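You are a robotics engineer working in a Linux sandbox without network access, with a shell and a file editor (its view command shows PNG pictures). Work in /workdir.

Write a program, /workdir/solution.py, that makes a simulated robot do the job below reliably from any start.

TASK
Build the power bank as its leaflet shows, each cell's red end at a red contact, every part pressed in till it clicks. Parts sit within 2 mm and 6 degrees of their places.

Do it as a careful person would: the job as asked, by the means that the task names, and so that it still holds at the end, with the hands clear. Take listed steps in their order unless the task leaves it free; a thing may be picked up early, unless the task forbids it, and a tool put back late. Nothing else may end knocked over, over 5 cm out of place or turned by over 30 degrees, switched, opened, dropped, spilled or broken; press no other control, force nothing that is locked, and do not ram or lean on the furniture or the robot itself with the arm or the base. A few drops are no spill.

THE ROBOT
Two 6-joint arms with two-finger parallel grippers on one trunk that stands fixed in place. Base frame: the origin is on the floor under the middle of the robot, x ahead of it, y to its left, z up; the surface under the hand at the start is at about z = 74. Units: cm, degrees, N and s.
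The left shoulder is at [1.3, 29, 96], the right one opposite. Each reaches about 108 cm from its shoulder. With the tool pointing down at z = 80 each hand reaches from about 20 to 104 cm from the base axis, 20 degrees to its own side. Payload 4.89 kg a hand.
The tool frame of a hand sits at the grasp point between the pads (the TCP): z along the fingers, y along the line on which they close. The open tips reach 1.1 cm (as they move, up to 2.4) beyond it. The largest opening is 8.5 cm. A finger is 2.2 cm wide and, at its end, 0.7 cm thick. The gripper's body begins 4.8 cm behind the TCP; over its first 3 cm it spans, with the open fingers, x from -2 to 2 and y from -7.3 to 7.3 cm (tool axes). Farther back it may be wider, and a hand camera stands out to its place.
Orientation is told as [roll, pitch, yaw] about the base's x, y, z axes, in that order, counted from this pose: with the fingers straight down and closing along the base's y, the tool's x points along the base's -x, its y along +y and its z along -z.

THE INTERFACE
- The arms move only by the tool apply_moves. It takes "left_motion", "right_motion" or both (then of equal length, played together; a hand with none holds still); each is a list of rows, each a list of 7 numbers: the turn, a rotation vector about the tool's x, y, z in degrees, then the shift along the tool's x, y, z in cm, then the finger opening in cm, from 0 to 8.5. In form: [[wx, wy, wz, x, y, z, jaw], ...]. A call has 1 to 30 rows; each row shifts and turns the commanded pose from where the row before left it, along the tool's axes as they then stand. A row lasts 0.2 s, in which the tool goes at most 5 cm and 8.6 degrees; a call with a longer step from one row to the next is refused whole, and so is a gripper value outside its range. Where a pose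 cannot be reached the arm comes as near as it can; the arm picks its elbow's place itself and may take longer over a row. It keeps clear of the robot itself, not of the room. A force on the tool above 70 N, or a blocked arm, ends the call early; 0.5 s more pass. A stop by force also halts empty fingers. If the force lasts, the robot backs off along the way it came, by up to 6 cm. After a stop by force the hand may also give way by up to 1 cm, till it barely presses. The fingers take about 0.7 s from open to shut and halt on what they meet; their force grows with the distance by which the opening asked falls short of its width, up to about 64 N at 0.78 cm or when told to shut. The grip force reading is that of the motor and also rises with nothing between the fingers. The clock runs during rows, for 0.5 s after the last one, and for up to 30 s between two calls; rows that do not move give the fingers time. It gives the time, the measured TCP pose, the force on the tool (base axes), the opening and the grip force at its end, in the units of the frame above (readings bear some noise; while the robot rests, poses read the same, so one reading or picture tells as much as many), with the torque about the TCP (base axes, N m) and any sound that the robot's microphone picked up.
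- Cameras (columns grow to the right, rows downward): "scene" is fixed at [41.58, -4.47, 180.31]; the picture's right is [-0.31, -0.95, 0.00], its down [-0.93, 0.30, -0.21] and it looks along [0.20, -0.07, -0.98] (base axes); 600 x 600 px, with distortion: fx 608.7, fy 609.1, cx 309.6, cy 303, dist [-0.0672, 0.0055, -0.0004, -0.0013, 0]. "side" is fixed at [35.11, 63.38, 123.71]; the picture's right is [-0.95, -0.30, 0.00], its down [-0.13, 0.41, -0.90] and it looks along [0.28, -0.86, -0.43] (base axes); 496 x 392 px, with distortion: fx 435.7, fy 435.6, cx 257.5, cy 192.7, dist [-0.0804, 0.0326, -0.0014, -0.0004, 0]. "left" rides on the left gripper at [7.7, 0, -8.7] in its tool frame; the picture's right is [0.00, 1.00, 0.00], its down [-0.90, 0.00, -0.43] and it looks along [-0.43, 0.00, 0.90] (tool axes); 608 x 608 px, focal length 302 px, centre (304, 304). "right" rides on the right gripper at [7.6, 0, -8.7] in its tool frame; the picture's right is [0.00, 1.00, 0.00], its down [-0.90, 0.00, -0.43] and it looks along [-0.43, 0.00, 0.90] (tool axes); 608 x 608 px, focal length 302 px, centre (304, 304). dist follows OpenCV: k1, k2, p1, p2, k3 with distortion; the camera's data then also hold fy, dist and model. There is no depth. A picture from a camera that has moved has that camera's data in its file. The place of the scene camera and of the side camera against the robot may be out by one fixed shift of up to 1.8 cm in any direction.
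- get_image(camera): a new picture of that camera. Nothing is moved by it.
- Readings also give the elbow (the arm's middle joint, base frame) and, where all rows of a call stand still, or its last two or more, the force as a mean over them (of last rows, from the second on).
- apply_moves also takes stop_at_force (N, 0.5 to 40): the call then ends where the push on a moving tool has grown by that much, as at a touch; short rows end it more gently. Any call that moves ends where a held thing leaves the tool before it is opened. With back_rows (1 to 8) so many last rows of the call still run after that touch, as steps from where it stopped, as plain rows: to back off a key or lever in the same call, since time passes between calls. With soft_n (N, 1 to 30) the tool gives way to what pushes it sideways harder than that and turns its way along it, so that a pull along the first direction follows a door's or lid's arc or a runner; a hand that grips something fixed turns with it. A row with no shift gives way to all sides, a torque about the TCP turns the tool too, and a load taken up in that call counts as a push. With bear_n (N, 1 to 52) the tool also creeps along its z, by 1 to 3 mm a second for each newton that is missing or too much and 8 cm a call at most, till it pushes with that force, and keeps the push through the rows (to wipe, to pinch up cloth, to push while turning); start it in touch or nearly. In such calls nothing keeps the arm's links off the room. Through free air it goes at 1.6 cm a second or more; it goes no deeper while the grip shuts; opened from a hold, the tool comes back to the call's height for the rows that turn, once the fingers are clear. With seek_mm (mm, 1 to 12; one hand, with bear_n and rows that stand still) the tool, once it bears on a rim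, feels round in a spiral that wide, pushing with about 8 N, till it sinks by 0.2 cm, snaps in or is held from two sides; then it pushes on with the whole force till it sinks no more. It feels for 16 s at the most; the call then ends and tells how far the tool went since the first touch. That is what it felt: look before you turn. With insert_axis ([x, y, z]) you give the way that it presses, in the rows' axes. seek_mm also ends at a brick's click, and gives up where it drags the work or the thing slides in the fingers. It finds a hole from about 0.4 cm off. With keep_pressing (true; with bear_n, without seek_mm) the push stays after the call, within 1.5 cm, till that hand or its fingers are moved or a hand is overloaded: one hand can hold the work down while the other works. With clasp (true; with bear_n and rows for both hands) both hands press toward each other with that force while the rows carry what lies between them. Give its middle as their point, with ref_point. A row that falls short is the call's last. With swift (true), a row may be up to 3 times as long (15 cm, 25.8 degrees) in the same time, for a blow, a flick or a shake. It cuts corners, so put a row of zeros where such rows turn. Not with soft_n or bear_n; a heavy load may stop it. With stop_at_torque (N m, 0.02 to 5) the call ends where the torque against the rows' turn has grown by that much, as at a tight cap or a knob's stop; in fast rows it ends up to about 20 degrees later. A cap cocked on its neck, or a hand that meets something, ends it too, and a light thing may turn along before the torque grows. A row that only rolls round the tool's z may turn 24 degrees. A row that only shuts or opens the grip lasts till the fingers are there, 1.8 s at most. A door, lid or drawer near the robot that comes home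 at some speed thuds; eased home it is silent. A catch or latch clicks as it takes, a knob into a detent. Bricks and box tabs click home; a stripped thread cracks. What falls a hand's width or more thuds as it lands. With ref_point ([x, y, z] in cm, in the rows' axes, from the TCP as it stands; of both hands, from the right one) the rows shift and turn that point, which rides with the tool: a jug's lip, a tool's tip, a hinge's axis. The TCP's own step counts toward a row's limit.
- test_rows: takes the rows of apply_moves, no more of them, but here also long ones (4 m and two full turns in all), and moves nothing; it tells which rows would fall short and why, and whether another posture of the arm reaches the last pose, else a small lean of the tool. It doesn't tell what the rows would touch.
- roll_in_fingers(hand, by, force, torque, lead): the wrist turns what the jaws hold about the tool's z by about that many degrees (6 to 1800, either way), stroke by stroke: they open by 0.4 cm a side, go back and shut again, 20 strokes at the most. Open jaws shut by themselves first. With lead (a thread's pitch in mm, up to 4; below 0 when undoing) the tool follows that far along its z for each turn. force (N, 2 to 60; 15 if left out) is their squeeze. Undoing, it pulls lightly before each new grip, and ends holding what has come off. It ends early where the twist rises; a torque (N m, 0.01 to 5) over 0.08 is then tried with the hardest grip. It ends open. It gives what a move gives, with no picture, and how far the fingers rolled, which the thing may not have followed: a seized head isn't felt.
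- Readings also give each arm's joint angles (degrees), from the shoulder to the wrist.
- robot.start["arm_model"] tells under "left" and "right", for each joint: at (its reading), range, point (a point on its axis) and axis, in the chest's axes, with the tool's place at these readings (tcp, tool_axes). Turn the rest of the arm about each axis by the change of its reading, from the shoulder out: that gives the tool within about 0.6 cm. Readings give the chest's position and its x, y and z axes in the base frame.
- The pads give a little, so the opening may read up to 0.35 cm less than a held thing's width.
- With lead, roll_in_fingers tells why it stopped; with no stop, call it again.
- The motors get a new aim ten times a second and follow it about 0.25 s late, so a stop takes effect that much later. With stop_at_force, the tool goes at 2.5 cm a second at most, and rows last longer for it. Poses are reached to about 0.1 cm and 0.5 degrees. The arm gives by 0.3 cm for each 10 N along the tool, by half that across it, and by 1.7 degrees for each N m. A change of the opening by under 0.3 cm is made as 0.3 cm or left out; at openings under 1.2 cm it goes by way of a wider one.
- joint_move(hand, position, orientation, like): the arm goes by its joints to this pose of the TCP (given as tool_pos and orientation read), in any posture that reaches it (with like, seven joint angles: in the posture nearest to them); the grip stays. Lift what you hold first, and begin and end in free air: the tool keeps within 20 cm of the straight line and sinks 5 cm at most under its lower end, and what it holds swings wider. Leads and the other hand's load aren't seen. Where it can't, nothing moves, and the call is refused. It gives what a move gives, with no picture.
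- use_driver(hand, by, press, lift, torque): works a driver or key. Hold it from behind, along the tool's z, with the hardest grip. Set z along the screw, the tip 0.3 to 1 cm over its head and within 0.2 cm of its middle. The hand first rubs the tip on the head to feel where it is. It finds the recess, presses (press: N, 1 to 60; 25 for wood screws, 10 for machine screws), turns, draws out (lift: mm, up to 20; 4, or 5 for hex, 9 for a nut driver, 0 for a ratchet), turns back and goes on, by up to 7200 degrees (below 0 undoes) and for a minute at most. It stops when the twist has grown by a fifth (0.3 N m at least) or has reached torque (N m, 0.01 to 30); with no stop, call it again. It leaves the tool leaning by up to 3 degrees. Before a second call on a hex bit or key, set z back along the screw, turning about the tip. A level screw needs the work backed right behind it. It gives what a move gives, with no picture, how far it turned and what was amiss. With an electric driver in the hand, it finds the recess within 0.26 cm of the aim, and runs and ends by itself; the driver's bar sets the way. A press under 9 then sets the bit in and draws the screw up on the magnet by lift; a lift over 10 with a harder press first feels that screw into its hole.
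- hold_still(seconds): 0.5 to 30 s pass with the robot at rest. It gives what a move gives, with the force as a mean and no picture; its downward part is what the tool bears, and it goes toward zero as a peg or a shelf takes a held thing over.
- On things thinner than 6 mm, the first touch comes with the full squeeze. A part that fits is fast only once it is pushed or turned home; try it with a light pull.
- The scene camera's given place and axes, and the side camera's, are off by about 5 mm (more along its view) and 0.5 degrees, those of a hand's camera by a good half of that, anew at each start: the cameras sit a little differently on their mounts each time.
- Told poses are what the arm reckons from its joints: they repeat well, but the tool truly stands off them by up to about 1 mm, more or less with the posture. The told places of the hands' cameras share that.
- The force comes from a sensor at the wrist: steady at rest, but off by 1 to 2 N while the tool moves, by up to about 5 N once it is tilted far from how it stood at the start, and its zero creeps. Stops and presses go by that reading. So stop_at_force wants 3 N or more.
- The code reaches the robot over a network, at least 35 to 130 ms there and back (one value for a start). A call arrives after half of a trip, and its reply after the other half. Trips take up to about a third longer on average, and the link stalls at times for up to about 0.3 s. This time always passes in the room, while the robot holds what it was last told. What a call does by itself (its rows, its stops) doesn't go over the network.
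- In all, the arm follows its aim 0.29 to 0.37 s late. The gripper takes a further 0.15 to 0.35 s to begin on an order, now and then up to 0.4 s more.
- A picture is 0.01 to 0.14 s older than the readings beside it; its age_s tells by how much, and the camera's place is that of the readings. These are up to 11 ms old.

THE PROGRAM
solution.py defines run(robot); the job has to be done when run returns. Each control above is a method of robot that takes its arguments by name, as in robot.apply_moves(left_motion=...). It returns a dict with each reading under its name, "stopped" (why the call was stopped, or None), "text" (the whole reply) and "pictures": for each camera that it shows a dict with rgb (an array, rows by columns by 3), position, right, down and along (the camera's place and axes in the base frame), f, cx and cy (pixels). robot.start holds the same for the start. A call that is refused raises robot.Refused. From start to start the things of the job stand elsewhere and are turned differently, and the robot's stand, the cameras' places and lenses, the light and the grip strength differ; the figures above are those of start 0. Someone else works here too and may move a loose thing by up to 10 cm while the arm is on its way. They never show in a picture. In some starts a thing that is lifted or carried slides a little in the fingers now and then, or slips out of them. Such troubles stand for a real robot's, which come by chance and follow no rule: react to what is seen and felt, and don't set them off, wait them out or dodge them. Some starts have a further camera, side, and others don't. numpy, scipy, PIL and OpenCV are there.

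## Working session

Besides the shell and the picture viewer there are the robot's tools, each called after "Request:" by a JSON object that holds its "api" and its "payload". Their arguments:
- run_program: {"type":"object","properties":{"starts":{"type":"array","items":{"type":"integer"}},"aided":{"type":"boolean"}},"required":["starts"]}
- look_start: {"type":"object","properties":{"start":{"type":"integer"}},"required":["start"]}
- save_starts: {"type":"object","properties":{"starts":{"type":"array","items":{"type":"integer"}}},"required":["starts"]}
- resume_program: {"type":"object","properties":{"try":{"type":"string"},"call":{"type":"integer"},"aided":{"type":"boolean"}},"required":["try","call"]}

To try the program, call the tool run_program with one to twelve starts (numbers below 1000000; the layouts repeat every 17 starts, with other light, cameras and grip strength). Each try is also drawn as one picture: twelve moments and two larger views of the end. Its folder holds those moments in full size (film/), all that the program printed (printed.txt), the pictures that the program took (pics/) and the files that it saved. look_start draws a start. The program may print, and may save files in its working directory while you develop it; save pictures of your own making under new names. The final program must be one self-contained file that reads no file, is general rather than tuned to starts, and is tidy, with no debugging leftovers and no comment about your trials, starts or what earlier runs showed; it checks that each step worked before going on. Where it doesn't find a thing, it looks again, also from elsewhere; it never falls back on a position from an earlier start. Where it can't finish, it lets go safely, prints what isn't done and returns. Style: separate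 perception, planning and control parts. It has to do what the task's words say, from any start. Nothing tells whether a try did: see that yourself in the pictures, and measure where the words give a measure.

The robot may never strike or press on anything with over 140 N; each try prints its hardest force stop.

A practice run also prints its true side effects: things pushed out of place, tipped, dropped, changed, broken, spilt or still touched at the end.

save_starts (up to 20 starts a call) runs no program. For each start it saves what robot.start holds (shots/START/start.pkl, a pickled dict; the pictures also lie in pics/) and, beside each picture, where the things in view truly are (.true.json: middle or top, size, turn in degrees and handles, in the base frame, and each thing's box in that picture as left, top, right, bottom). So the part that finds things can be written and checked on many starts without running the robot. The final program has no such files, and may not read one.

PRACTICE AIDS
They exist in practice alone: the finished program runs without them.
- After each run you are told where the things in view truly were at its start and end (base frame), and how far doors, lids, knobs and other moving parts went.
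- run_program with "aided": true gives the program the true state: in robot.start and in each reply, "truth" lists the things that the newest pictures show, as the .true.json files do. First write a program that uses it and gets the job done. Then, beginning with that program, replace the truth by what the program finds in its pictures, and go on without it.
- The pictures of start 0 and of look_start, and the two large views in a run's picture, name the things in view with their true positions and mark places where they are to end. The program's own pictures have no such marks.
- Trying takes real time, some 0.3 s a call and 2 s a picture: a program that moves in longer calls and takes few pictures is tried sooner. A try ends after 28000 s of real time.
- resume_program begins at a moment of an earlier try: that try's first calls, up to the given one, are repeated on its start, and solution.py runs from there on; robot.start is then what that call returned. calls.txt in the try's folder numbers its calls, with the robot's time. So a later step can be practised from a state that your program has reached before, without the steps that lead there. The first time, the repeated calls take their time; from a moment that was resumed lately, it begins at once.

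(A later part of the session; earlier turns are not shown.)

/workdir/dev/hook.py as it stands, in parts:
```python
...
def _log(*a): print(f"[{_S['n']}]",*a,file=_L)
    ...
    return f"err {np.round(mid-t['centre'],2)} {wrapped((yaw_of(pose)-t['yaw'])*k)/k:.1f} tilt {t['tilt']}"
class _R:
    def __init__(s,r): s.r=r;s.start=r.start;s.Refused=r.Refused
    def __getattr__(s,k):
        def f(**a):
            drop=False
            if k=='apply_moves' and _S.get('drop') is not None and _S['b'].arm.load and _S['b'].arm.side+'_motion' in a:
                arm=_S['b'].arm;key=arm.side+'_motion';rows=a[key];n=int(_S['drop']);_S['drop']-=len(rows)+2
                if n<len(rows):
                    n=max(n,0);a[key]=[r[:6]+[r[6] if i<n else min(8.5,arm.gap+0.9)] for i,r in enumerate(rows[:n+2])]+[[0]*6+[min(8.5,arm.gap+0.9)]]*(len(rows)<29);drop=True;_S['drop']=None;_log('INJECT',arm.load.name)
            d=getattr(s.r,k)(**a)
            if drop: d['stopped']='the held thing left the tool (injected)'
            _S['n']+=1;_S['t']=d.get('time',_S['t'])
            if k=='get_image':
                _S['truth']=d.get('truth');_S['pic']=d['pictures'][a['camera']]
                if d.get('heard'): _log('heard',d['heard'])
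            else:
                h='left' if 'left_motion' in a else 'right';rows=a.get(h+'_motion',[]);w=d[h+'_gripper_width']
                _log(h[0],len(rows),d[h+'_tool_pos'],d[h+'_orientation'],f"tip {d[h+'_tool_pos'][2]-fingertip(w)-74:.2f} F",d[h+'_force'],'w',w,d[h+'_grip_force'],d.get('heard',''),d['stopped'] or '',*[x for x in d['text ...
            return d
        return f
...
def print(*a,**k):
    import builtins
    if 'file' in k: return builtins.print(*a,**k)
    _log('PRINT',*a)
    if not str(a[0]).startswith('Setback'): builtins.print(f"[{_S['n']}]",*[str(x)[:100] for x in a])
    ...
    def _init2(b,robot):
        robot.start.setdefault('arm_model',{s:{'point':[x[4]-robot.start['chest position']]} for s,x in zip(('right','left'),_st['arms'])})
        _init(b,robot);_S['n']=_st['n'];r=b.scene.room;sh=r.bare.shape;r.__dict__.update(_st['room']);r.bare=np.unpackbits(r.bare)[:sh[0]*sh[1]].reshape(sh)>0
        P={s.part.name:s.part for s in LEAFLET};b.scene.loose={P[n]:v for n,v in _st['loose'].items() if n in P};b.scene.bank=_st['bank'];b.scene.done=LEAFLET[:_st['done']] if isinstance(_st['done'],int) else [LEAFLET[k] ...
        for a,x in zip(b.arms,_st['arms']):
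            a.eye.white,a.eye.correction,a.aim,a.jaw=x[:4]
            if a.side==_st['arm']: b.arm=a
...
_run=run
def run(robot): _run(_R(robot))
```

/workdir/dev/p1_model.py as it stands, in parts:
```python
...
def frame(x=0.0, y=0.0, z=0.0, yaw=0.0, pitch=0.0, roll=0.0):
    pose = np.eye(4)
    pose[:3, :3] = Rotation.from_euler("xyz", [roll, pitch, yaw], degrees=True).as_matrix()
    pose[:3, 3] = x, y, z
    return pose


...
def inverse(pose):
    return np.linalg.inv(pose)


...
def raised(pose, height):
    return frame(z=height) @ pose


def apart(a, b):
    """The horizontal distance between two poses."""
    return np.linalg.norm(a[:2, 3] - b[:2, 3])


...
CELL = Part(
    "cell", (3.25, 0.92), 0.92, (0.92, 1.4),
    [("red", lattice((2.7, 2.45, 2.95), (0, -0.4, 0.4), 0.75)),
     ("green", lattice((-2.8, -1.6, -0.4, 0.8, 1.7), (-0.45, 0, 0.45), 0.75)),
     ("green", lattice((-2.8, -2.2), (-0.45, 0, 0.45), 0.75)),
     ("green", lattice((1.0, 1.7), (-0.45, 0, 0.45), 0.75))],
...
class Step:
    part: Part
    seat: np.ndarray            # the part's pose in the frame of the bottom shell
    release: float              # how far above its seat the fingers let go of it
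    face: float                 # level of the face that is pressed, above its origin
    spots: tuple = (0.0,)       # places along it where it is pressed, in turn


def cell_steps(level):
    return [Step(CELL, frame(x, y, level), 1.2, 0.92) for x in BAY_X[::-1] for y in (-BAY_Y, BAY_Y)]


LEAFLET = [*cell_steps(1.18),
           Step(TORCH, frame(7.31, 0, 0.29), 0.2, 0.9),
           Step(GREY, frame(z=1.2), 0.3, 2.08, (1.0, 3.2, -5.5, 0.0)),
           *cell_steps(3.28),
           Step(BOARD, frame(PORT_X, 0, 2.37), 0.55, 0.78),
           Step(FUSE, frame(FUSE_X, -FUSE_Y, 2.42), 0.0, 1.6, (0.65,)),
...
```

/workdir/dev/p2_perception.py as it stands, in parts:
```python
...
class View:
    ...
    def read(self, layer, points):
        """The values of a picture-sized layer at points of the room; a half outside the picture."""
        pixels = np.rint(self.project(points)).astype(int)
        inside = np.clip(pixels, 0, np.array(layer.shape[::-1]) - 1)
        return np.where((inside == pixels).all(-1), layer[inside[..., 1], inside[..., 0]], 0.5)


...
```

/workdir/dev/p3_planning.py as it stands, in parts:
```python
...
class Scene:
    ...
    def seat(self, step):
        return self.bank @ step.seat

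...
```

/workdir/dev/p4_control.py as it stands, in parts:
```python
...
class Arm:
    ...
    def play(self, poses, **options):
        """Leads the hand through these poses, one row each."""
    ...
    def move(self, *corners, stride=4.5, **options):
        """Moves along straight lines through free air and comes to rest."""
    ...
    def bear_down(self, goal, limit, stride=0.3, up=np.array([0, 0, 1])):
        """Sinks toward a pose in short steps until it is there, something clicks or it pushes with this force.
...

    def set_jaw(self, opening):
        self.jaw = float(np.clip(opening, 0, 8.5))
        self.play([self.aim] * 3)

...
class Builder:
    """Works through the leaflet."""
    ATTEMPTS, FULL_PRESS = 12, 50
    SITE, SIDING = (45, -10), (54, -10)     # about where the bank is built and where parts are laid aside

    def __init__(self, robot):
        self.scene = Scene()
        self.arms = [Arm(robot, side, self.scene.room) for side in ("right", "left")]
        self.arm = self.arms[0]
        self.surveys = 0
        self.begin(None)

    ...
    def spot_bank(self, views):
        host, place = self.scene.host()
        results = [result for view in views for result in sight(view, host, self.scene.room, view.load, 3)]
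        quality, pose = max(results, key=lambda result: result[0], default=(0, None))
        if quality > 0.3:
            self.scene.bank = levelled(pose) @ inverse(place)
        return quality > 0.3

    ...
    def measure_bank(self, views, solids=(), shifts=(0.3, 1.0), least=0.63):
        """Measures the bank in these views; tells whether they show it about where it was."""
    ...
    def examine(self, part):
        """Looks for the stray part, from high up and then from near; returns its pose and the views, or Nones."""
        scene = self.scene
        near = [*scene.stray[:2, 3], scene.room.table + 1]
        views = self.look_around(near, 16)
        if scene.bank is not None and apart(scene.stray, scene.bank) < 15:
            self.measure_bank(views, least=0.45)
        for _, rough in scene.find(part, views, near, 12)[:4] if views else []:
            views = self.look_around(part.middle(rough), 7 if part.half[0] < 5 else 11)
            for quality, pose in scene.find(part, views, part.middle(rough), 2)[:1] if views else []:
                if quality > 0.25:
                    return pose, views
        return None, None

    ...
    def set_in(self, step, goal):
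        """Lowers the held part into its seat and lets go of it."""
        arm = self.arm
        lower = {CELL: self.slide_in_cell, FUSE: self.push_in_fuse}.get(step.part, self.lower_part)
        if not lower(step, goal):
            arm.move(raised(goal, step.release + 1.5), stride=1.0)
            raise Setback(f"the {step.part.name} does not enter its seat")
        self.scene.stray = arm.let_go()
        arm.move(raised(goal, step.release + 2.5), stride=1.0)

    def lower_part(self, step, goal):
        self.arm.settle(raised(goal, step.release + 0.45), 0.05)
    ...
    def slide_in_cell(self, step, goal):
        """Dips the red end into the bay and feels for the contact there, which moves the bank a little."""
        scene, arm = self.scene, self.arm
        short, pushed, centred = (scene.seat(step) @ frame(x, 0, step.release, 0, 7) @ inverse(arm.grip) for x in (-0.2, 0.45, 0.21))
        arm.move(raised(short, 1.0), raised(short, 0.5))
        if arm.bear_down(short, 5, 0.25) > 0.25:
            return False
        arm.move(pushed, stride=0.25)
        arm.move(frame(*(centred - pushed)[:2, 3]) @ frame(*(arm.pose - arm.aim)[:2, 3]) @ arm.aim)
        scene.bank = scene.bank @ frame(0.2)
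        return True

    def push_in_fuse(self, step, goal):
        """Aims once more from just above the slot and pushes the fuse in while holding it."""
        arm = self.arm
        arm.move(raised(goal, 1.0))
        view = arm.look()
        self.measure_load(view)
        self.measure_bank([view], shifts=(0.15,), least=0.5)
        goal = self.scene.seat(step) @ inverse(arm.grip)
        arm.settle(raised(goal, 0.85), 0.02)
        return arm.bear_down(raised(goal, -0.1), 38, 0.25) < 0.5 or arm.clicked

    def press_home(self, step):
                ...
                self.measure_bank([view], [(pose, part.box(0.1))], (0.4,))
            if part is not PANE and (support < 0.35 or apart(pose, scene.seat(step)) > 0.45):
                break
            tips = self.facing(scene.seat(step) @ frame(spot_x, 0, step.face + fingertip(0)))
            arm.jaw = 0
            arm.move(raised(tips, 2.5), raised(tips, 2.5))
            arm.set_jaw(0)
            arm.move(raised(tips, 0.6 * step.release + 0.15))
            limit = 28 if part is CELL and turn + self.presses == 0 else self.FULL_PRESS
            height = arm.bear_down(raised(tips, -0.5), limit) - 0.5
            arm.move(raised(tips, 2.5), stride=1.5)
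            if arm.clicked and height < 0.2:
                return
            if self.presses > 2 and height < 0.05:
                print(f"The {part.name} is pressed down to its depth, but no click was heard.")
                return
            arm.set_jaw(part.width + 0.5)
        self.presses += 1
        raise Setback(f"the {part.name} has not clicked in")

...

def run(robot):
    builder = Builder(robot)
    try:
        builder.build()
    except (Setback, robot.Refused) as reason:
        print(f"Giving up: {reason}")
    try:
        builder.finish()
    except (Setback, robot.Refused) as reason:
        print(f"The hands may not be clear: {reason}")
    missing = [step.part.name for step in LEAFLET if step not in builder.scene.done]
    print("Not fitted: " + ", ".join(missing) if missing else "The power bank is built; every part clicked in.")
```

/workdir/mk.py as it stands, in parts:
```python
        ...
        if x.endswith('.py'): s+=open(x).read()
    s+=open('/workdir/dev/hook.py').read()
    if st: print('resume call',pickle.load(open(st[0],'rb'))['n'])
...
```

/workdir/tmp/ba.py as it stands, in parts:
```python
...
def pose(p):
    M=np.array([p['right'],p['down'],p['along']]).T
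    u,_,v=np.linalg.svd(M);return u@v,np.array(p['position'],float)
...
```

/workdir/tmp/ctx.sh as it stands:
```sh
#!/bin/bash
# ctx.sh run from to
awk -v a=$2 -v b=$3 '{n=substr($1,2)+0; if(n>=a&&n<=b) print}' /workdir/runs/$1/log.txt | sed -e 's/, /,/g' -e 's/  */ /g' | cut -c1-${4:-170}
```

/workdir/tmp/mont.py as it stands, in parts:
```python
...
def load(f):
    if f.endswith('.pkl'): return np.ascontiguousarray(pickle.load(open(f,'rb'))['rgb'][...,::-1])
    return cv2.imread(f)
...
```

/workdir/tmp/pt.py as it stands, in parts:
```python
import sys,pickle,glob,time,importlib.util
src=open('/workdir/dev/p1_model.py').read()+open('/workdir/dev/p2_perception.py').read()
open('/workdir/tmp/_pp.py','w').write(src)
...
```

```bash
cd /workdir
python3 - <<'E'
import re
p='/workdir/dev/p4_control.py';s=open(p).read()
old=s[s.index('        short, pushed, centred ='):s.index('    def push_in_fuse')]
new='''        short, pushed = (scene.seat(step) @ frame(x, 0, step.release, 0, 7) @ inverse(arm.grip) for x in (-0.2, 0.36))
        arm.move(raised(short, 1.0), raised(short, 0.5))
        if arm.bear_down(short, 5, 0.25) > 0.25:
            return False
        arm.move(pushed, stride=0.15)
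        scene.bank = scene.bank @ frame(0.2)
        return True

'''
s=s.replace(old,new)
s=s.replace('''    def set_jaw(self, opening):''','''    def rub(self, way):
        """Draws the pressing fingers this way and back until something clicks, to free what has caught on an edge."""
        start = self.aim
        for share in (1, -1, 0):
            if not self.clicked:
                self.play([frame(*share * way) @ start] * 2)

    def set_jaw(self, opening):''')
old=s[s.index('            limit = 28 if part is CELL'):s.index('            arm.move(raised(tips, 2.5), stride=1.5)\n            if arm.clicked and')]
new='''            arm.bear_down(raised(tips, -0.5), step.force + 3 * min(turn + self.presses, 3))
            if part is CELL:
                arm.rub(0.6 * scene.bank[:3, 0])
            height = arm.pose[2, 3] - tips[2, 3]
'''
s=s.replace(old,new)
s=s.replace('''    ATTEMPTS, FULL_PRESS = 12, 50
''','''    ATTEMPTS = 12
''')
s=s.replace('''        arm.move(raised(goal, step.release + 2.5), stride=1.0)

    def lower_part''','''        arm.move(frame(*arm.aim[:2, 3] - goal[:2, 3], step.release + 2.5) @ goal, stride=1.0)

    def lower_part''')
s=s.replace('''        if scene.bank is not None and apart(scene.stray, scene.bank) < 15:
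            self.measure_bank(views, least=0.45)
''','''        if views and scene.bank is not None and apart(scene.stray, scene.bank) < 15:
            if not self.measure_bank(views, least=0.45) and self.spot_bank(views):
                self.measure_bank(views, least=0.45)
''')
open(p,'w').write(s)
p='/workdir/dev/p1_model.py';s=open(p).read()
s=s.replace('''    spots: tuple = (0.0,)       # places along it where it is pressed, in turn
''','''    spots: tuple = (0.0,)       # places along it where it is pressed, in turn
    force: float = 46           # how hard it is pressed at first
''')
s=s.replace("Step(CELL, frame(x, y, level), 1.2, 0.92)","Step(CELL, frame(x, y, level), 1.2, 0.92, force=18)")
open(p,'w').write(s)
p='/workdir/dev/hook.py';s=open(p).read()
s=s.replace('''            drop=False
''','''            drop=False
            if _S['n']>globals().get('CAP',1150)+_S.get('n0',0): raise _Cap()
''')
s=s.replace("class _R:","class _Cap(Exception): pass\nclass _R:")
s=s.replace("_S['n']=_st['n'];","_S['n']=_S['n0']=_st['n'];")
s=s.replace("def run(robot): _run(_R(robot))","def run(robot):\n    try: _run(_R(robot))\n    except _Cap: print('dev cap')")
open(p,'w').write(s)
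E
cat > dev/j1.py <<'E'
_slide=Builder.slide_in_cell
def _slide2(b,step,goal):
    ok=_slide(b,step,goal)
    if ok and LEAFLET.index(step) in (0,3):
        b.arm.move(frame(*-0.25*b.scene.bank[:3,0])@b.arm.aim);_log('   JAM made')
    return ok
Builder.slide_in_cell=_slide2
CAP=420
E
python3 mk.py dev 4 dev/j1.py
```

```text
(no output)
```

Request:
{"api": "run_program", "payload": {"starts": [0,3,5,8,12,14], "aided": true}}

```text
start 0: the program ran to its end; ended at 461 s after 372 calls; force stops 0; side effects: none; picture: runs/023_start0/film.png
truly, at the start (base frame, cm): white bottom shell middle [50.9, -24.0, 74.7], turned 169.0 degrees; grey middle shell middle [59.6, -43.4, 75.2], turned 94.0 degrees; torch module middle [76.2, -12.6, 75.7], turned -96.0 degrees; green control board middle [79.3, -17.9, 75.8], turned -82.0 degrees; charge display middle [81.8, -12.4, 75.7], turned -78.0 degrees; red blade fuse middle [82.3, -22.7, 75.4], turned -88.0 degrees; red blade fuse middle [76.7, -23.0, 75.4], turned -88.0 degrees; teal top cover middle [75.8, -47.6, 74.6], turned 69.0 degrees; smoked window pane middle [82.5, -29.3, 75.4], turned -95.0 degrees; orange power button middle [76.1, -4.4, 74.6], turned -1.0 degrees; green lithium cell middle [54.3, -2.0, 74.9], turned -118.0 degrees; green lithium cell middle [72.3, 16.5, 75.4], turned 84.0 degrees; green lithium cell middle [76.5, 16.1, 75.4], turned -96.0 degrees; green lithium cell middle [80.7, 15.7, 75.4], turned -96.0 degrees; green lithium cell middle [60.1, -8.5, 74.9], turned -105.0 degrees; green lithium cell middle [71.3, 7.2, 75.4], turned -96.0 degrees
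truly, at the end (base frame, cm): white bottom shell middle [48.8, -10.5, 74.7], turned 44.0 degrees; grey middle shell middle [59.6, -43.4, 75.2], turned 94.0 degrees; torch module middle [76.2, -12.6, 75.7], turned -96.0 degrees; green control board middle [79.3, -17.9, 75.8], turned -82.0 degrees; charge display middle [81.8, -12.4, 75.7], turned -78.0 degrees; red blade fuse middle [82.3, -22.7, 75.4], turned -88.0 degrees; red blade fuse middle [76.7, -23.0, 75.4], turned -88.0 degrees; teal top cover middle [75.8, -47.6, 74.6], turned 69.0 degrees; smoked window pane middle [82.5, -29.3, 75.4], turned -95.0 degrees; orange power button middle [76.1, -4.4, 74.6], turned -1.0 degrees; green lithium cell middle [50.6, -10.4, 75.8], turned 45.0 degrees; green lithium cell middle [72.3, 16.5, 75.4], turned 84.0 degrees; green lithium cell middle [76.5, 16.1, 75.4], turned -96.0 degrees; green lithium cell middle [80.7, 15.7, 75.4], turned -96.0 degrees; green lithium cell middle [60.1, -8.5, 74.9], turned -105.0 degrees; green lithium cell middle [71.3, 7.2, 75.4], turned -96.0 degrees
[367] Giving up: too many setbacks
[372] Not fitted: cell, cell, cell, cell, torch module, grey middle shell, cell, cell, cell, cell, control

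start 3: the program ran to its end; ended at 431 s after 335 calls; force stops 0; side effects: none; picture: runs/023_start3/film.png
truly, at the start (base frame, cm): white bottom shell middle [54.3, -17.2, 74.7], turned 55.0 degrees; grey middle shell middle [49.2, -39.1, 75.2], turned 46.0 degrees; torch module middle [69.5, -7.3, 75.7], turned -98.0 degrees; green control board middle [72.3, -12.7, 75.8], turned -84.0 degrees; charge display middle [75.1, -7.3, 75.7], turned -80.0 degrees; red blade fuse middle [75.1, -17.7, 75.4], turned -90.0 degrees; red blade fuse middle [69.5, -17.7, 75.4], turned -90.0 degrees; teal top cover middle [76.2, -40.3, 74.6], turned -95.0 degrees; smoked window pane middle [75.1, -24.3, 75.4], turned -97.0 degrees; orange power button middle [48.6, -3.8, 74.6], turned -50.0 degrees; green lithium cell middle [40.2, 0.6, 74.9], turned -88.0 degrees; green lithium cell middle [62.1, 19.9, 74.9], turned -139.0 degrees; green lithium cell middle [65.9, 11.7, 75.4], turned -90.0 degrees; green lithium cell middle [82.7, 15.3, 74.9], turned 2.0 degrees; green lithium cell middle [57.5, 2.3, 75.4], turned 90.0 degrees; green lithium cell middle [61.7, 2.3, 75.4], turned -90.0 degrees
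truly, at the end (base frame, cm): white bottom shell middle [52.0, -12.4, 74.7], turned 43.0 degrees; grey middle shell middle [49.2, -39.1, 75.2], turned 46.0 degrees; torch module middle [69.5, -7.3, 75.7], turned -98.0 degrees; green control board middle [72.3, -12.7, 75.8], turned -84.0 degrees; charge display middle [75.1, -7.3, 75.7], turned -80.0 degrees; red blade fuse middle [75.1, -17.7, 75.4], turned -90.0 degrees; red blade fuse middle [69.5, -17.7, 75.4], turned -90.0 degrees; teal top cover middle [76.2, -40.3, 74.6], turned -95.0 degrees; smoked window pane middle [75.1, -24.3, 75.4], turned -97.0 degrees; orange power button middle [48.6, -3.8, 74.6], turned -50.0 degrees; green lithium cell middle [53.8, -12.2, 75.7], turned 45.0 degrees; green lithium cell middle [62.1, 19.9, 74.9], turned -139.0 degrees; green lithium cell middle [65.9, 11.7, 75.4], turned -90.0 degrees; green lithium cell middle [82.7, 15.3, 74.9], turned 2.0 degrees; green lithium cell middle [57.5, 2.3, 75.4], turned 90.0 degrees; green lithium cell middle [61.7, 2.3, 75.4], turned -90.0 degrees
[329] Giving up: too many setbacks
[335] Not fitted: cell, cell, cell, cell, torch module, grey middle shell, cell, cell, cell, cell, control

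start 5: the program ran to its end; ended at 682 s after 421 calls; force stops 0; side effects: none; picture: runs/023_start5/film.png
truly, at the start (base frame, cm): white bottom shell middle [63.1, -20.4, 74.7], turned 180.0 degrees; grey middle shell middle [64.7, -32.2, 75.2], turned -8.0 degrees; torch module middle [79.5, -12.3, 75.7], turned -98.0 degrees; green control board middle [82.3, -17.7, 75.8], turned -84.0 degrees; charge display middle [85.1, -12.3, 75.7], turned -80.0 degrees; red blade fuse middle [85.1, -22.7, 75.4], turned -90.0 degrees; red blade fuse middle [79.5, -22.7, 75.4], turned -90.0 degrees; teal top cover middle [78.7, -47.1, 74.6], turned -100.0 degrees; smoked window pane middle [85.1, -29.3, 75.4], turned -97.0 degrees; orange power button middle [75.1, -21.9, 74.6], turned 36.0 degrees; green lithium cell middle [53.3, -10.2, 74.9], turned -75.0 degrees; green lithium cell middle [69.4, 6.5, 75.4], turned -13.0 degrees; green lithium cell middle [75.9, 6.7, 75.4], turned -90.0 degrees; green lithium cell middle [80.1, 6.7, 75.4], turned -90.0 degrees; green lithium cell middle [67.5, -2.7, 75.4], turned 90.0 degrees; green lithium cell middle [67.1, -11.9, 74.9], turned -37.0 degrees
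truly, at the end (base frame, cm): white bottom shell middle [61.1, -6.7, 75.0], turned 135.0 degrees; grey middle shell middle [64.7, -32.2, 75.2], turned -8.0 degrees; torch module middle [79.5, -12.3, 75.7], turned -98.0 degrees; green control board middle [82.3, -17.7, 75.8], turned -84.0 degrees; charge display middle [85.1, -12.3, 75.7], turned -80.0 degrees; red blade fuse middle [85.1, -22.7, 75.4], turned -90.0 degrees; red blade fuse middle [79.5, -22.7, 75.4], turned -90.0 degrees; teal top cover middle [78.7, -47.1, 74.6], turned -100.0 degrees; smoked window pane middle [85.1, -29.3, 75.4], turned -97.0 degrees; orange power button middle [75.1, -21.9, 74.6], turned 36.0 degrees; green lithium cell middle [60.9, -4.9, 75.5], turned 136.0 degrees; green lithium cell middle [69.5, 6.6, 75.4], turned -13.0 degrees; green lithium cell middle [75.9, 6.7, 75.4], turned -90.0 degrees; green lithium cell middle [80.1, 6.7, 75.4], turned -90.0 degrees; green lithium cell middle [53.8, 2.7, 74.9], turned 30.0 degrees; green lithium cell middle [59.3, -6.5, 75.5], turned 135.0 degrees
[421] dev cap

start 8: the program ran to its end; ended at 406 s after 314 calls; force stops 0; side effects: none; picture: runs/023_start8/film.png
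truly, at the start (base frame, cm): white bottom shell middle [51.3, -16.4, 74.7], turned -135.0 degrees; grey middle shell middle [46.1, -36.0, 75.2], turned -45.0 degrees; torch module middle [74.5, -7.3, 75.7], turned -98.0 degrees; green control board middle [77.3, -12.7, 75.8], turned -84.0 degrees; charge display middle [80.1, -7.3, 75.7], turned -80.0 degrees; red blade fuse middle [80.1, -17.7, 75.4], turned -90.0 degrees; red blade fuse middle [74.5, -17.7, 75.4], turned -90.0 degrees; teal top cover middle [68.7, -40.6, 74.6], turned 62.0 degrees; smoked window pane middle [80.1, -24.3, 75.4], turned -97.0 degrees; orange power button middle [63.3, -27.2, 74.6], turned -19.0 degrees; green lithium cell middle [50.1, 9.1, 74.9], turned 3.0 degrees; green lithium cell middle [66.7, 11.7, 75.4], turned 90.0 degrees; green lithium cell middle [72.4, 20.7, 74.9], turned 155.0 degrees; green lithium cell middle [84.7, 13.9, 74.9], turned -10.0 degrees; green lithium cell middle [58.3, 6.6, 75.3], turned -175.0 degrees; green lithium cell middle [66.7, 2.3, 75.4], turned -90.0 degrees
truly, at the end (base frame, cm): white bottom shell middle [39.6, -3.2, 74.7], turned -90.0 degrees; grey middle shell middle [46.1, -36.0, 75.2], turned -45.0 degrees; torch module middle [74.5, -7.3, 75.7], turned -98.0 degrees; green control board middle [77.3, -12.7, 75.8], turned -84.0 degrees; charge display middle [80.1, -7.3, 75.7], turned -80.0 degrees; red blade fuse middle [80.1, -17.7, 75.4], turned -90.0 degrees; red blade fuse middle [74.5, -17.7, 75.4], turned -90.0 degrees; teal top cover middle [68.7, -40.6, 74.6], turned 62.0 degrees; smoked window pane middle [80.1, -24.3, 75.4], turned -97.0 degrees; orange power button middle [63.3, -27.2, 74.6], turned -19.0 degrees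; green lithium cell middle [54.3, -10.0, 74.9], turned 45.0 degrees; green lithium cell middle [66.7, 11.7, 75.4], turned 90.0 degrees; green lithium cell middle [72.4, 20.7, 74.9], turned 155.0 degrees; green lithium cell middle [84.7, 13.9, 74.9], turned -10.0 degrees; green lithium cell middle [58.3, 6.6, 75.3], turned -175.0 degrees; green lithium cell middle [66.7, 2.3, 75.4], turned -90.0 degrees
[305] Giving up: too many setbacks
[314] Not fitted: cell, cell, cell, cell, torch module, grey middle shell, cell, cell, cell, cell, control

start 12: the program ran to its end; ended at 622 s after 421 calls; force stops 0; side effects: pb cell4 is still touched; picture: runs/023_start12/film.png
truly, at the start (base frame, cm): white bottom shell middle [47.1, -24.7, 74.7], turned -180.0 degrees; grey middle shell middle [44.5, -48.3, 75.2], turned 74.0 degrees; torch module middle [69.7, -18.4, 75.7], turned -93.0 degrees; green control board middle [73.0, -23.6, 75.8], turned -79.0 degrees; charge display middle [75.2, -17.9, 75.7], turned -75.0 degrees; red blade fuse middle [76.2, -28.3, 75.4], turned -85.0 degrees; red blade fuse middle [70.6, -28.8, 75.4], turned -85.0 degrees; teal top cover middle [71.8, -54.8, 74.6], turned -87.0 degrees; smoked window pane middle [76.8, -34.9, 75.4], turned -92.0 degrees; orange power button middle [54.2, -13.2, 74.6], turned 3.0 degrees; green lithium cell middle [52.6, 13.2, 74.9], turned 9.0 degrees; green lithium cell middle [62.7, 2.5, 75.4], turned 89.0 degrees; green lithium cell middle [67.0, 6.7, 75.4], turned -92.0 degrees; green lithium cell middle [79.6, 3.7, 74.9], turned 50.0 degrees; green lithium cell middle [58.3, -6.8, 75.4], turned 89.0 degrees; green lithium cell middle [62.5, -6.9, 75.4], turned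 -91.0 degrees
truly, at the end (base frame, cm): white bottom shell middle [53.1, -12.4, 75.4], turned -85.0 degrees; grey middle shell middle [44.5, -48.3, 75.2], turned 74.0 degrees; torch module middle [69.7, -18.4, 75.7], turned -93.0 degrees; green control board middle [73.0, -23.6, 75.8], turned -79.0 degrees; charge display middle [75.2, -17.9, 75.7], turned -75.0 degrees; red blade fuse middle [76.2, -28.3, 75.4], turned -85.0 degrees; red blade fuse middle [70.6, -28.8, 75.4], turned -85.0 degrees; teal top cover middle [71.8, -54.8, 74.6], turned -87.0 degrees; smoked window pane middle [76.8, -34.9, 75.4], turned -92.0 degrees; orange power button middle [55.3, -12.4, 74.6], turned -107.0 degrees; green lithium cell middle [52.6, 13.2, 74.9], turned 9.0 degrees; green lithium cell middle [62.7, 2.5, 75.4], turned 89.0 degrees; green lithium cell middle [67.0, 6.7, 75.4], turned -92.0 degrees; green lithium cell middle [79.6, 3.7, 74.9], turned 50.0 degrees; green lithium cell middle [45.6, 3.6, 75.3], turned 45.0 degrees; green lithium cell middle [62.5, -6.9, 75.4], turned -91.0 degrees
[421] dev cap

start 14: the program ran to its end; ended at 601 s after 419 calls; force stops 0; side effects: none; picture: runs/023_start14/film.png
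truly, at the start (base frame, cm): white bottom shell middle [56.2, -14.9, 74.7], turned 175.0 degrees; grey middle shell middle [59.7, -45.2, 75.2], turned -144.0 degrees; torch module middle [80.6, -9.2, 75.7], turned -95.0 degrees; green control board middle [83.7, -14.5, 75.8], turned -81.0 degrees; charge display middle [86.2, -8.9, 75.7], turned -77.0 degrees; red blade fuse middle [86.8, -19.3, 75.4], turned -87.0 degrees; red blade fuse middle [81.2, -19.6, 75.4], turned -87.0 degrees; teal top cover middle [83.2, -43.3, 74.6], turned 64.0 degrees; smoked window pane middle [87.1, -25.9, 75.4], turned -94.0 degrees; orange power button middle [71.9, -16.0, 74.6], turned -126.0 degrees; green lithium cell middle [69.7, 10.8, 75.4], turned 176.0 degrees; green lithium cell middle [65.5, 18.9, 74.9], turned -172.0 degrees; green lithium cell middle [79.3, 11.6, 75.4], turned 11.0 degrees; green lithium cell middle [88.4, 8.8, 74.9], turned 76.0 degrees; green lithium cell middle [65.5, -0.3, 75.4], turned -97.0 degrees; green lithium cell middle [71.7, 2.3, 75.4], turned -90.0 degrees
truly, at the end (base frame, cm): white bottom shell middle [58.4, -8.0, 75.0], turned 23.0 degrees; grey middle shell middle [59.7, -45.2, 75.2], turned -144.0 degrees; torch module middle [80.6, -9.2, 75.7], turned -95.0 degrees; green control board middle [83.7, -14.5, 75.8], turned -81.0 degrees; charge display middle [86.2, -8.9, 75.7], turned -77.0 degrees; red blade fuse middle [86.8, -19.3, 75.4], turned -87.0 degrees; red blade fuse middle [81.2, -19.6, 75.4], turned -87.0 degrees; teal top cover middle [83.2, -43.3, 74.6], turned 64.0 degrees; smoked window pane middle [87.1, -25.9, 75.4], turned -94.0 degrees; orange power button middle [71.9, -16.0, 74.6], turned -126.0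 degrees; green lithium cell middle [52.8, -9.2, 75.2], turned 23.0 degrees; green lithium cell middle [53.6, -11.3, 75.2], turned 23.0 degrees; green lithium cell middle [79.4, 11.7, 75.4], turned 11.0 degrees; green lithium cell middle [88.4, 8.8, 74.9], turned 76.0 degrees; green lithium cell middle [60.1, -8.5, 75.5], turned 23.0 degrees; green lithium cell middle [59.3, -6.4, 75.4], turned 23.0 degrees
[418] Giving up: dev stop
[419] Not fitted: torch module, grey middle shell, cell, cell, cell, cell, control board, fuse, fuse, disp
```

```bash
cd /workdir; for s in 0 3 5 8 12 14; do echo == $s; grep -n "=====\|PRINT\|snap" runs/023_start$s/log.txt | cut -c1-60,100-140 | sed 's/^[0-9]*://' | head -12; done; n=$(grep "JAM" runs/023_start0/log.txt | head -1 | sed 's/\[\([0-9]*\)\].*/\1/'); tmp/ctx.sh 023_start0 $((n-6)) $((n+42)) 150
```

```text
== 0
[0] ===== lay_out_shell  t=0
[26] ===== calibrate  t=37.6
[44] ===== calibrate  t=61.6
[63] ===== 0 cell t=88.0
[107] PRINT Setback: the cell has not clicked in
[144] PRINT Setback: the bank is not to be seen
[161] PRINT Setback: the bank is not to be seen
[178] PRINT Setback: the bank is not to be seen
[195] PRINT Setback: the bank is not to be seen
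[212] PRINT Setback: the bank is not to be seen
[229] PRINT Setback: the bank is not to be seen
[246] PRINT Setback: the bank is not to be seen
== 3
[0] ===== lay_out_shell  t=0
[39] ===== calibrate  t=62.5
[57] ===== calibrate  t=83.2
[76] ===== 0 cell t=110.7
[119] PRINT Setback: the cell has not clicked in
[154] PRINT Setback: the bank is not to be seen
[171] PRINT Setback: the bank is not to be seen
[188] PRINT Setback: the bank is not to be seen
[205] PRINT Setback: the bank is not to be seen
[222] PRINT Setback: the bank is not to be seen
[239] PRINT Setback: the bank is not to be seen
[256] PRINT Setback: the bank is not to be seen
== 5
[0] ===== lay_out_shell  t=0
[18] PRINT Setback: the right arm stopped: stopped in rowhe tool; the commanded pose is now the me
[49] ===== calibrate  t=81.4
[67] ===== calibrate  t=103.0
[86] ===== 0 cell t=130.6
[112] l 2 [38.86, -10.12, 78.41] [0.2, 0.1, -90.0] tip 2
[115] ===== 1 cell t=168.7
[145] PRINT Setback: the cell has not clicked in
[188] PRINT Setback: the left arm stopped: stopped in rochanged by as much as was asked; the comm
[207] l 3 [60.54, -8.59, 78.15] [0.2, 0.0, 48.9] tip 1.8opped in row 3 (left hand): the force on 
[207] PRINT Setback: the left arm stopped: stopped in rochanged by as much as was asked; the comm
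[214] ===== 2 cell t=316.7
== 8
[0] ===== lay_out_shell  t=0
[25] ===== calibrate  t=38.5
[43] ===== calibrate  t=59.8
[62] ===== 0 cell t=87.4
[93] PRINT Setback: the cell has not clicked in
[130] PRINT Setback: the bank is not to be seen
[147] PRINT Setback: the bank is not to be seen
[164] PRINT Setback: the bank is not to be seen
[181] PRINT Setback: the bank is not to be seen
[198] PRINT Setback: the bank is not to be seen
[215] PRINT Setback: the bank is not to be seen
[232] PRINT Setback: the bank is not to be seen
== 12
[0] ===== lay_out_shell  t=0
[27] ===== calibrate  t=40.8
[45] ===== calibrate  t=66.8
[64] ===== 0 cell t=95.3
[107] PRINT Setback: the cell has not clicked in
[144] PRINT Setback: the bank is not to be seen
[161] PRINT Setback: the bank is not to be seen
[178] PRINT Setback: the bank is not to be seen
[195] PRINT Setback: the bank is not to be seen
[218] PRINT Setback: the seat of the cell is not to be s
[257] PRINT Setback: the seat of the cell is not to be s
[296] PRINT Setback: the seat of the cell is not to be s
== 14
[0] ===== lay_out_shell  t=0
[26] ===== calibrate  t=41.9
[44] ===== calibrate  t=68.0
[63] ===== 0 cell t=96.7
[102] l 2 [42.91, -7.57, 78.45] [0.1, -0.3, -89.8] tip 2.
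[105] ===== 1 cell t=152.8
[142] l 1 [44.99, -7.87, 78.41] [0.1, -0.1, -90.7] tip 2
[145] ===== 2 cell t=203.2
[169] l 1 [42.74, -0.8, 78.41] [0.3, -0.1, -90.6] tip 2.
[172] ===== 3 cell t=240.2
[215] PRINT Setback: the cell has not clicked in
[329] PRINT Setback: the cell has not clicked in
[72] fit cell [72] (49.47,-13.00,78.00) y-90.8 p-0.7 r-0.1 [0.55] err [0.07 0. 0. ] 0.2 tilt 2 inhand (-0.00,-0.01,-2.06) y0.1 p-0.5 r-0.0
[72] fit white bottom shell [72] (42.99,-9.92,74.03) y-90.6 p0.0 r0.1 [0.83] err [-0.01 -0.02 0.08] 0.4 tilt 0 
[72] fit white bottom shell [72] (42.99,-9.92,74.03) y-90.6 p0.0 r0.1 [0.83] err [-0.01 -0.02 0.08] 0.4 tilt 0 
[73] l 4 [41.88,-11.34,79.97] [0.0,0.3,-90.3] tip 3.62 F [0.8,-0.2,-0.2] w 1.82 21.0 
[74] l 3 [41.86,-11.39,79.0] [0.0,7.6,-90.5] tip 2.65 F [-0.7,-0.8,0.2] w 1.82 20.9 
[75] l 1 [41.87,-11.36,78.73] [0.0,7.6,-90.5] tip 2.38 F [-0.2,-1.3,-0.1] w 1.82 20.5 
[76] l 1 [41.89,-11.39,78.49] [0.0,7.6,-90.5] tip 2.14 F [-0.3,-1.2,-0.2] w 1.82 20.9 
[77] l 5 [41.85,-11.97,78.47] [0.0,7.6,-90.5] tip 2.12 F [-0.4,-1.0,-0.4] w 1.82 21.2 
[78] l 2 [41.91,-11.69,78.46] [0.0,7.6,-90.5] tip 2.11 F [-0.5,-1.4,-1.2] w 1.82 21.1 
[78] JAM made
[79] l 3 [41.92,-11.69,78.47] [0.0,7.6,-90.5] tip 2.14 F [-0.8,-1.7,-0.7] w 2.3 0.0 
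[80] l 4 [41.84,-11.69,80.97] [0.1,0.5,-90.5] tip 4.64 F [0.1,-0.2,0.0] w 2.3 0.1 
[81] fit cell [81] (41.90,-11.28,75.85) y-89.9 p-0.4 r0.0 [0.66] err [-0. 0.32 -0.05] 0.1 tilt 10 
[81] fit white bottom shell [81] (43.01,-10.19,74.04) y-90.6 p-0.0 r-0.0 [0.84] err [0.11 0.01 0.09] 0.4 tilt 0 
[82] l 2 [41.91,-11.6,80.97] [-0.1,0.0,-90.6] tip 4.64 F [-0.3,0.0,0.5] w 0.0 48.1 
[83] l 3 [41.91,-11.6,80.96] [-0.1,0.0,-90.6] tip 4.63 F [0.1,0.0,1.0] w 0.0 48.0 
[84] l 2 [41.89,-11.6,79.36] [-0.1,0.0,-90.5] tip 3.03 F [0.0,0.3,-0.2] w 0.0 47.9 
[85] l 1 [41.89,-11.6,79.23] [-0.1,0.1,-90.5] tip 2.90 F [-0.2,0.6,4.3] w 0.0 53.5 
[86] l 1 [41.93,-11.65,79.18] [0.0,0.1,-90.5] tip 2.85 F [-1.4,-0.2,9.5] w 0.0 53.9 
[87] l 1 [41.93,-11.69,79.1] [0.1,0.0,-90.5] tip 2.77 F [-0.8,-1.8,14.1] w 0.0 53.3 
[88] l 1 [41.94,-11.69,79.09] [0.0,-0.1,-90.5] tip 2.76 F [-2.2,-2.0,20.4] w 0.0 54.0 
[89] l 2 [41.96,-11.99,79.07] [0.1,0.4,-90.5] tip 2.74 F [-0.9,3.9,21.0] w 0.0 53.6 
[90] l 2 [41.93,-11.37,79.18] [0.2,-0.7,-90.6] tip 2.85 F [-0.8,-12.1,20.3] w 0.0 53.8 
[91] l 2 [41.95,-11.46,79.09] [0.0,0.5,-90.5] tip 2.76 F [-3.2,4.0,22.5] w 0.0 54.2 
[92] l 3 [41.94,-11.61,80.96] [-0.1,0.0,-90.5] tip 4.63 F [-0.5,-0.2,0.7] w 0.0 47.2 
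[93] l 3 [41.94,-11.6,80.96] [-0.1,0.0,-90.5] tip 4.63 F [-0.1,-0.1,1.0] w 2.27 0.1 
[94] fit cell [94] (41.92,-11.25,75.81) y-89.7 p0.8 r-0.0 [0.69] err [0.02 0.35 0.11] 0.3 tilt 12 
[94] fit white bottom shell [94] (43.04,-10.18,74.04) y-90.5 p-0.0 r-0.0 [0.85] err [ 0.04 -0.08 0.09] 0.5 tilt 0 
[95] l 2 [41.94,-11.61,80.96] [-0.1,0.0,-90.5] tip 4.63 F [-0.2,-0.5,0.7] w 0.0 51.3 
[96] l 3 [41.94,-11.61,80.96] [-0.1,0.0,-90.5] tip 4.63 F [-0.1,-0.3,0.8] w 0.0 50.7 
[97] l 2 [41.97,-11.51,79.4] [-0.1,0.0,-90.5] tip 3.07 F [0.9,-0.5,0.7] w 0.0 51.7 
[98] l 1 [41.97,-11.55,79.14] [-0.1,0.1,-90.5] tip 2.81 F [0.4,-0.5,2.1] w 0.0 54.0 
[99] l 1 [41.97,-11.56,79.13] [-0.1,0.2,-90.5] tip 2.80 F [-1.3,1.0,9.8] w 0.0 53.4 
[100] l 1 [41.96,-11.57,79.12] [0.1,0.2,-90.5] tip 2.79 F [0.1,0.8,14.3] w 0.0 54.0 
[101] l 1 [41.96,-11.57,79.11] [0.1,0.3,-90.5] tip 2.78 F [-0.9,2.0,21.5] w 0.0 53.6 
[102] l 1 [41.96,-11.58,79.1] [0.1,0.4,-90.5] tip 2.77 F [-2.7,3.0,28.3] w 0.0 53.6 
[103] l 2 [41.95,-12.13,79.0] [0.1,0.5,-90.5] tip 2.67 F [-2.8,5.1,27.7] w 0.0 54.2 
[104] l 2 [41.9,-11.57,79.1] [0.3,-0.8,-90.6] tip 2.77 F [-0.3,-14.3,25.6] w 0.0 53.8 
[105] l 2 [41.91,-11.62,79.08] [0.1,0.4,-90.5] tip 2.75 F [-2.5,2.3,27.8] w 0.0 53.7 
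[106] l 4 [41.93,-11.62,80.94] [-0.1,0.0,-90.5] tip 4.61 F [0.1,-0.3,0.4] w 0.0 51.4 
[107] l 3 [41.95,-11.61,81.03] [-0.1,0.0,-90.5] tip 4.70 F [0.0,-0.8,0.3] w 2.27 0.1 
[107] PRINT Setback: the cell has not clicked in
[108] r 2 [73.96,-38.08,109.87] [0.2,0.0,0.1] tip 34.10 F [0.8,-0.2,-0.3] w 6.21 0.1 
[109] r 3 [73.96,-38.07,112.35] [0.2,0.0,0.1] tip 36.58 F [-0.1,-1.0,0.3] w 6.21 0.0 
[110] r 2 [74.0,-38.02,110.07] [-0.4,-0.3,0.1] tip 34.30 F [-0.3,-0.4,0.2] w 6.21 0.1 
[111] l 2 [41.95,-11.62,81.03] [-0.1,0.0,-90.5] tip 4.70 F [0.2,-0.5,0.3] w 2.27 0.0 
[112] l 3 [41.95,-11.59,83.55] [-0.1,0.0,-90.5] tip 7.22 F [0.2,-0.1,-0.2] w 2.27 0.0 
[113] l 13 [32.94,-11.35,90.94] [-0.1,-0.2,-0.5] tip 15.92 F [0.2,-0.9,-0.2] w 8.51 0.0 
[115] l 7 [51.27,1.94,91.01] [-0.1,-0.1,0.0] tip 15.99 F [0.3,-0.4,0.6] w 8.51 0.2 
[117] l 7 [51.19,-24.76,90.98] [0.0,-0.2,0.0] tip 15.96 F [0.0,-0.3,0.0] w 8.51 0.0 
[118] fit white bottom shell [114,116,118] (43.02,-10.14,74.04) y-90.5 p-0.0 r-0.1 [0.73 0.75 0.74] err [ 0.02 -0.04 0.09] 0.5 tilt 0 
[118] fit white bottom shell [114,116,118] (43.02,-10.14,74.04) y-90.5 p-0.0 r-0.1 [0.73 0.75 0.74] err [ 0.02 -0.04 0.09] 0.5 tilt 0 
[118] FIND cell [114,116,118] 5s 0.71 [ 41.9 -11.5 75.7] t8 err [0.01 0.06 0.02] 0.1 tilt 12
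[119] l 6 [38.93,-11.57,82.75] [-0.1,-0.2,0.0] tip 7.73 F [-0.2,-0.1,0.3] w 8.51 0.1 
```

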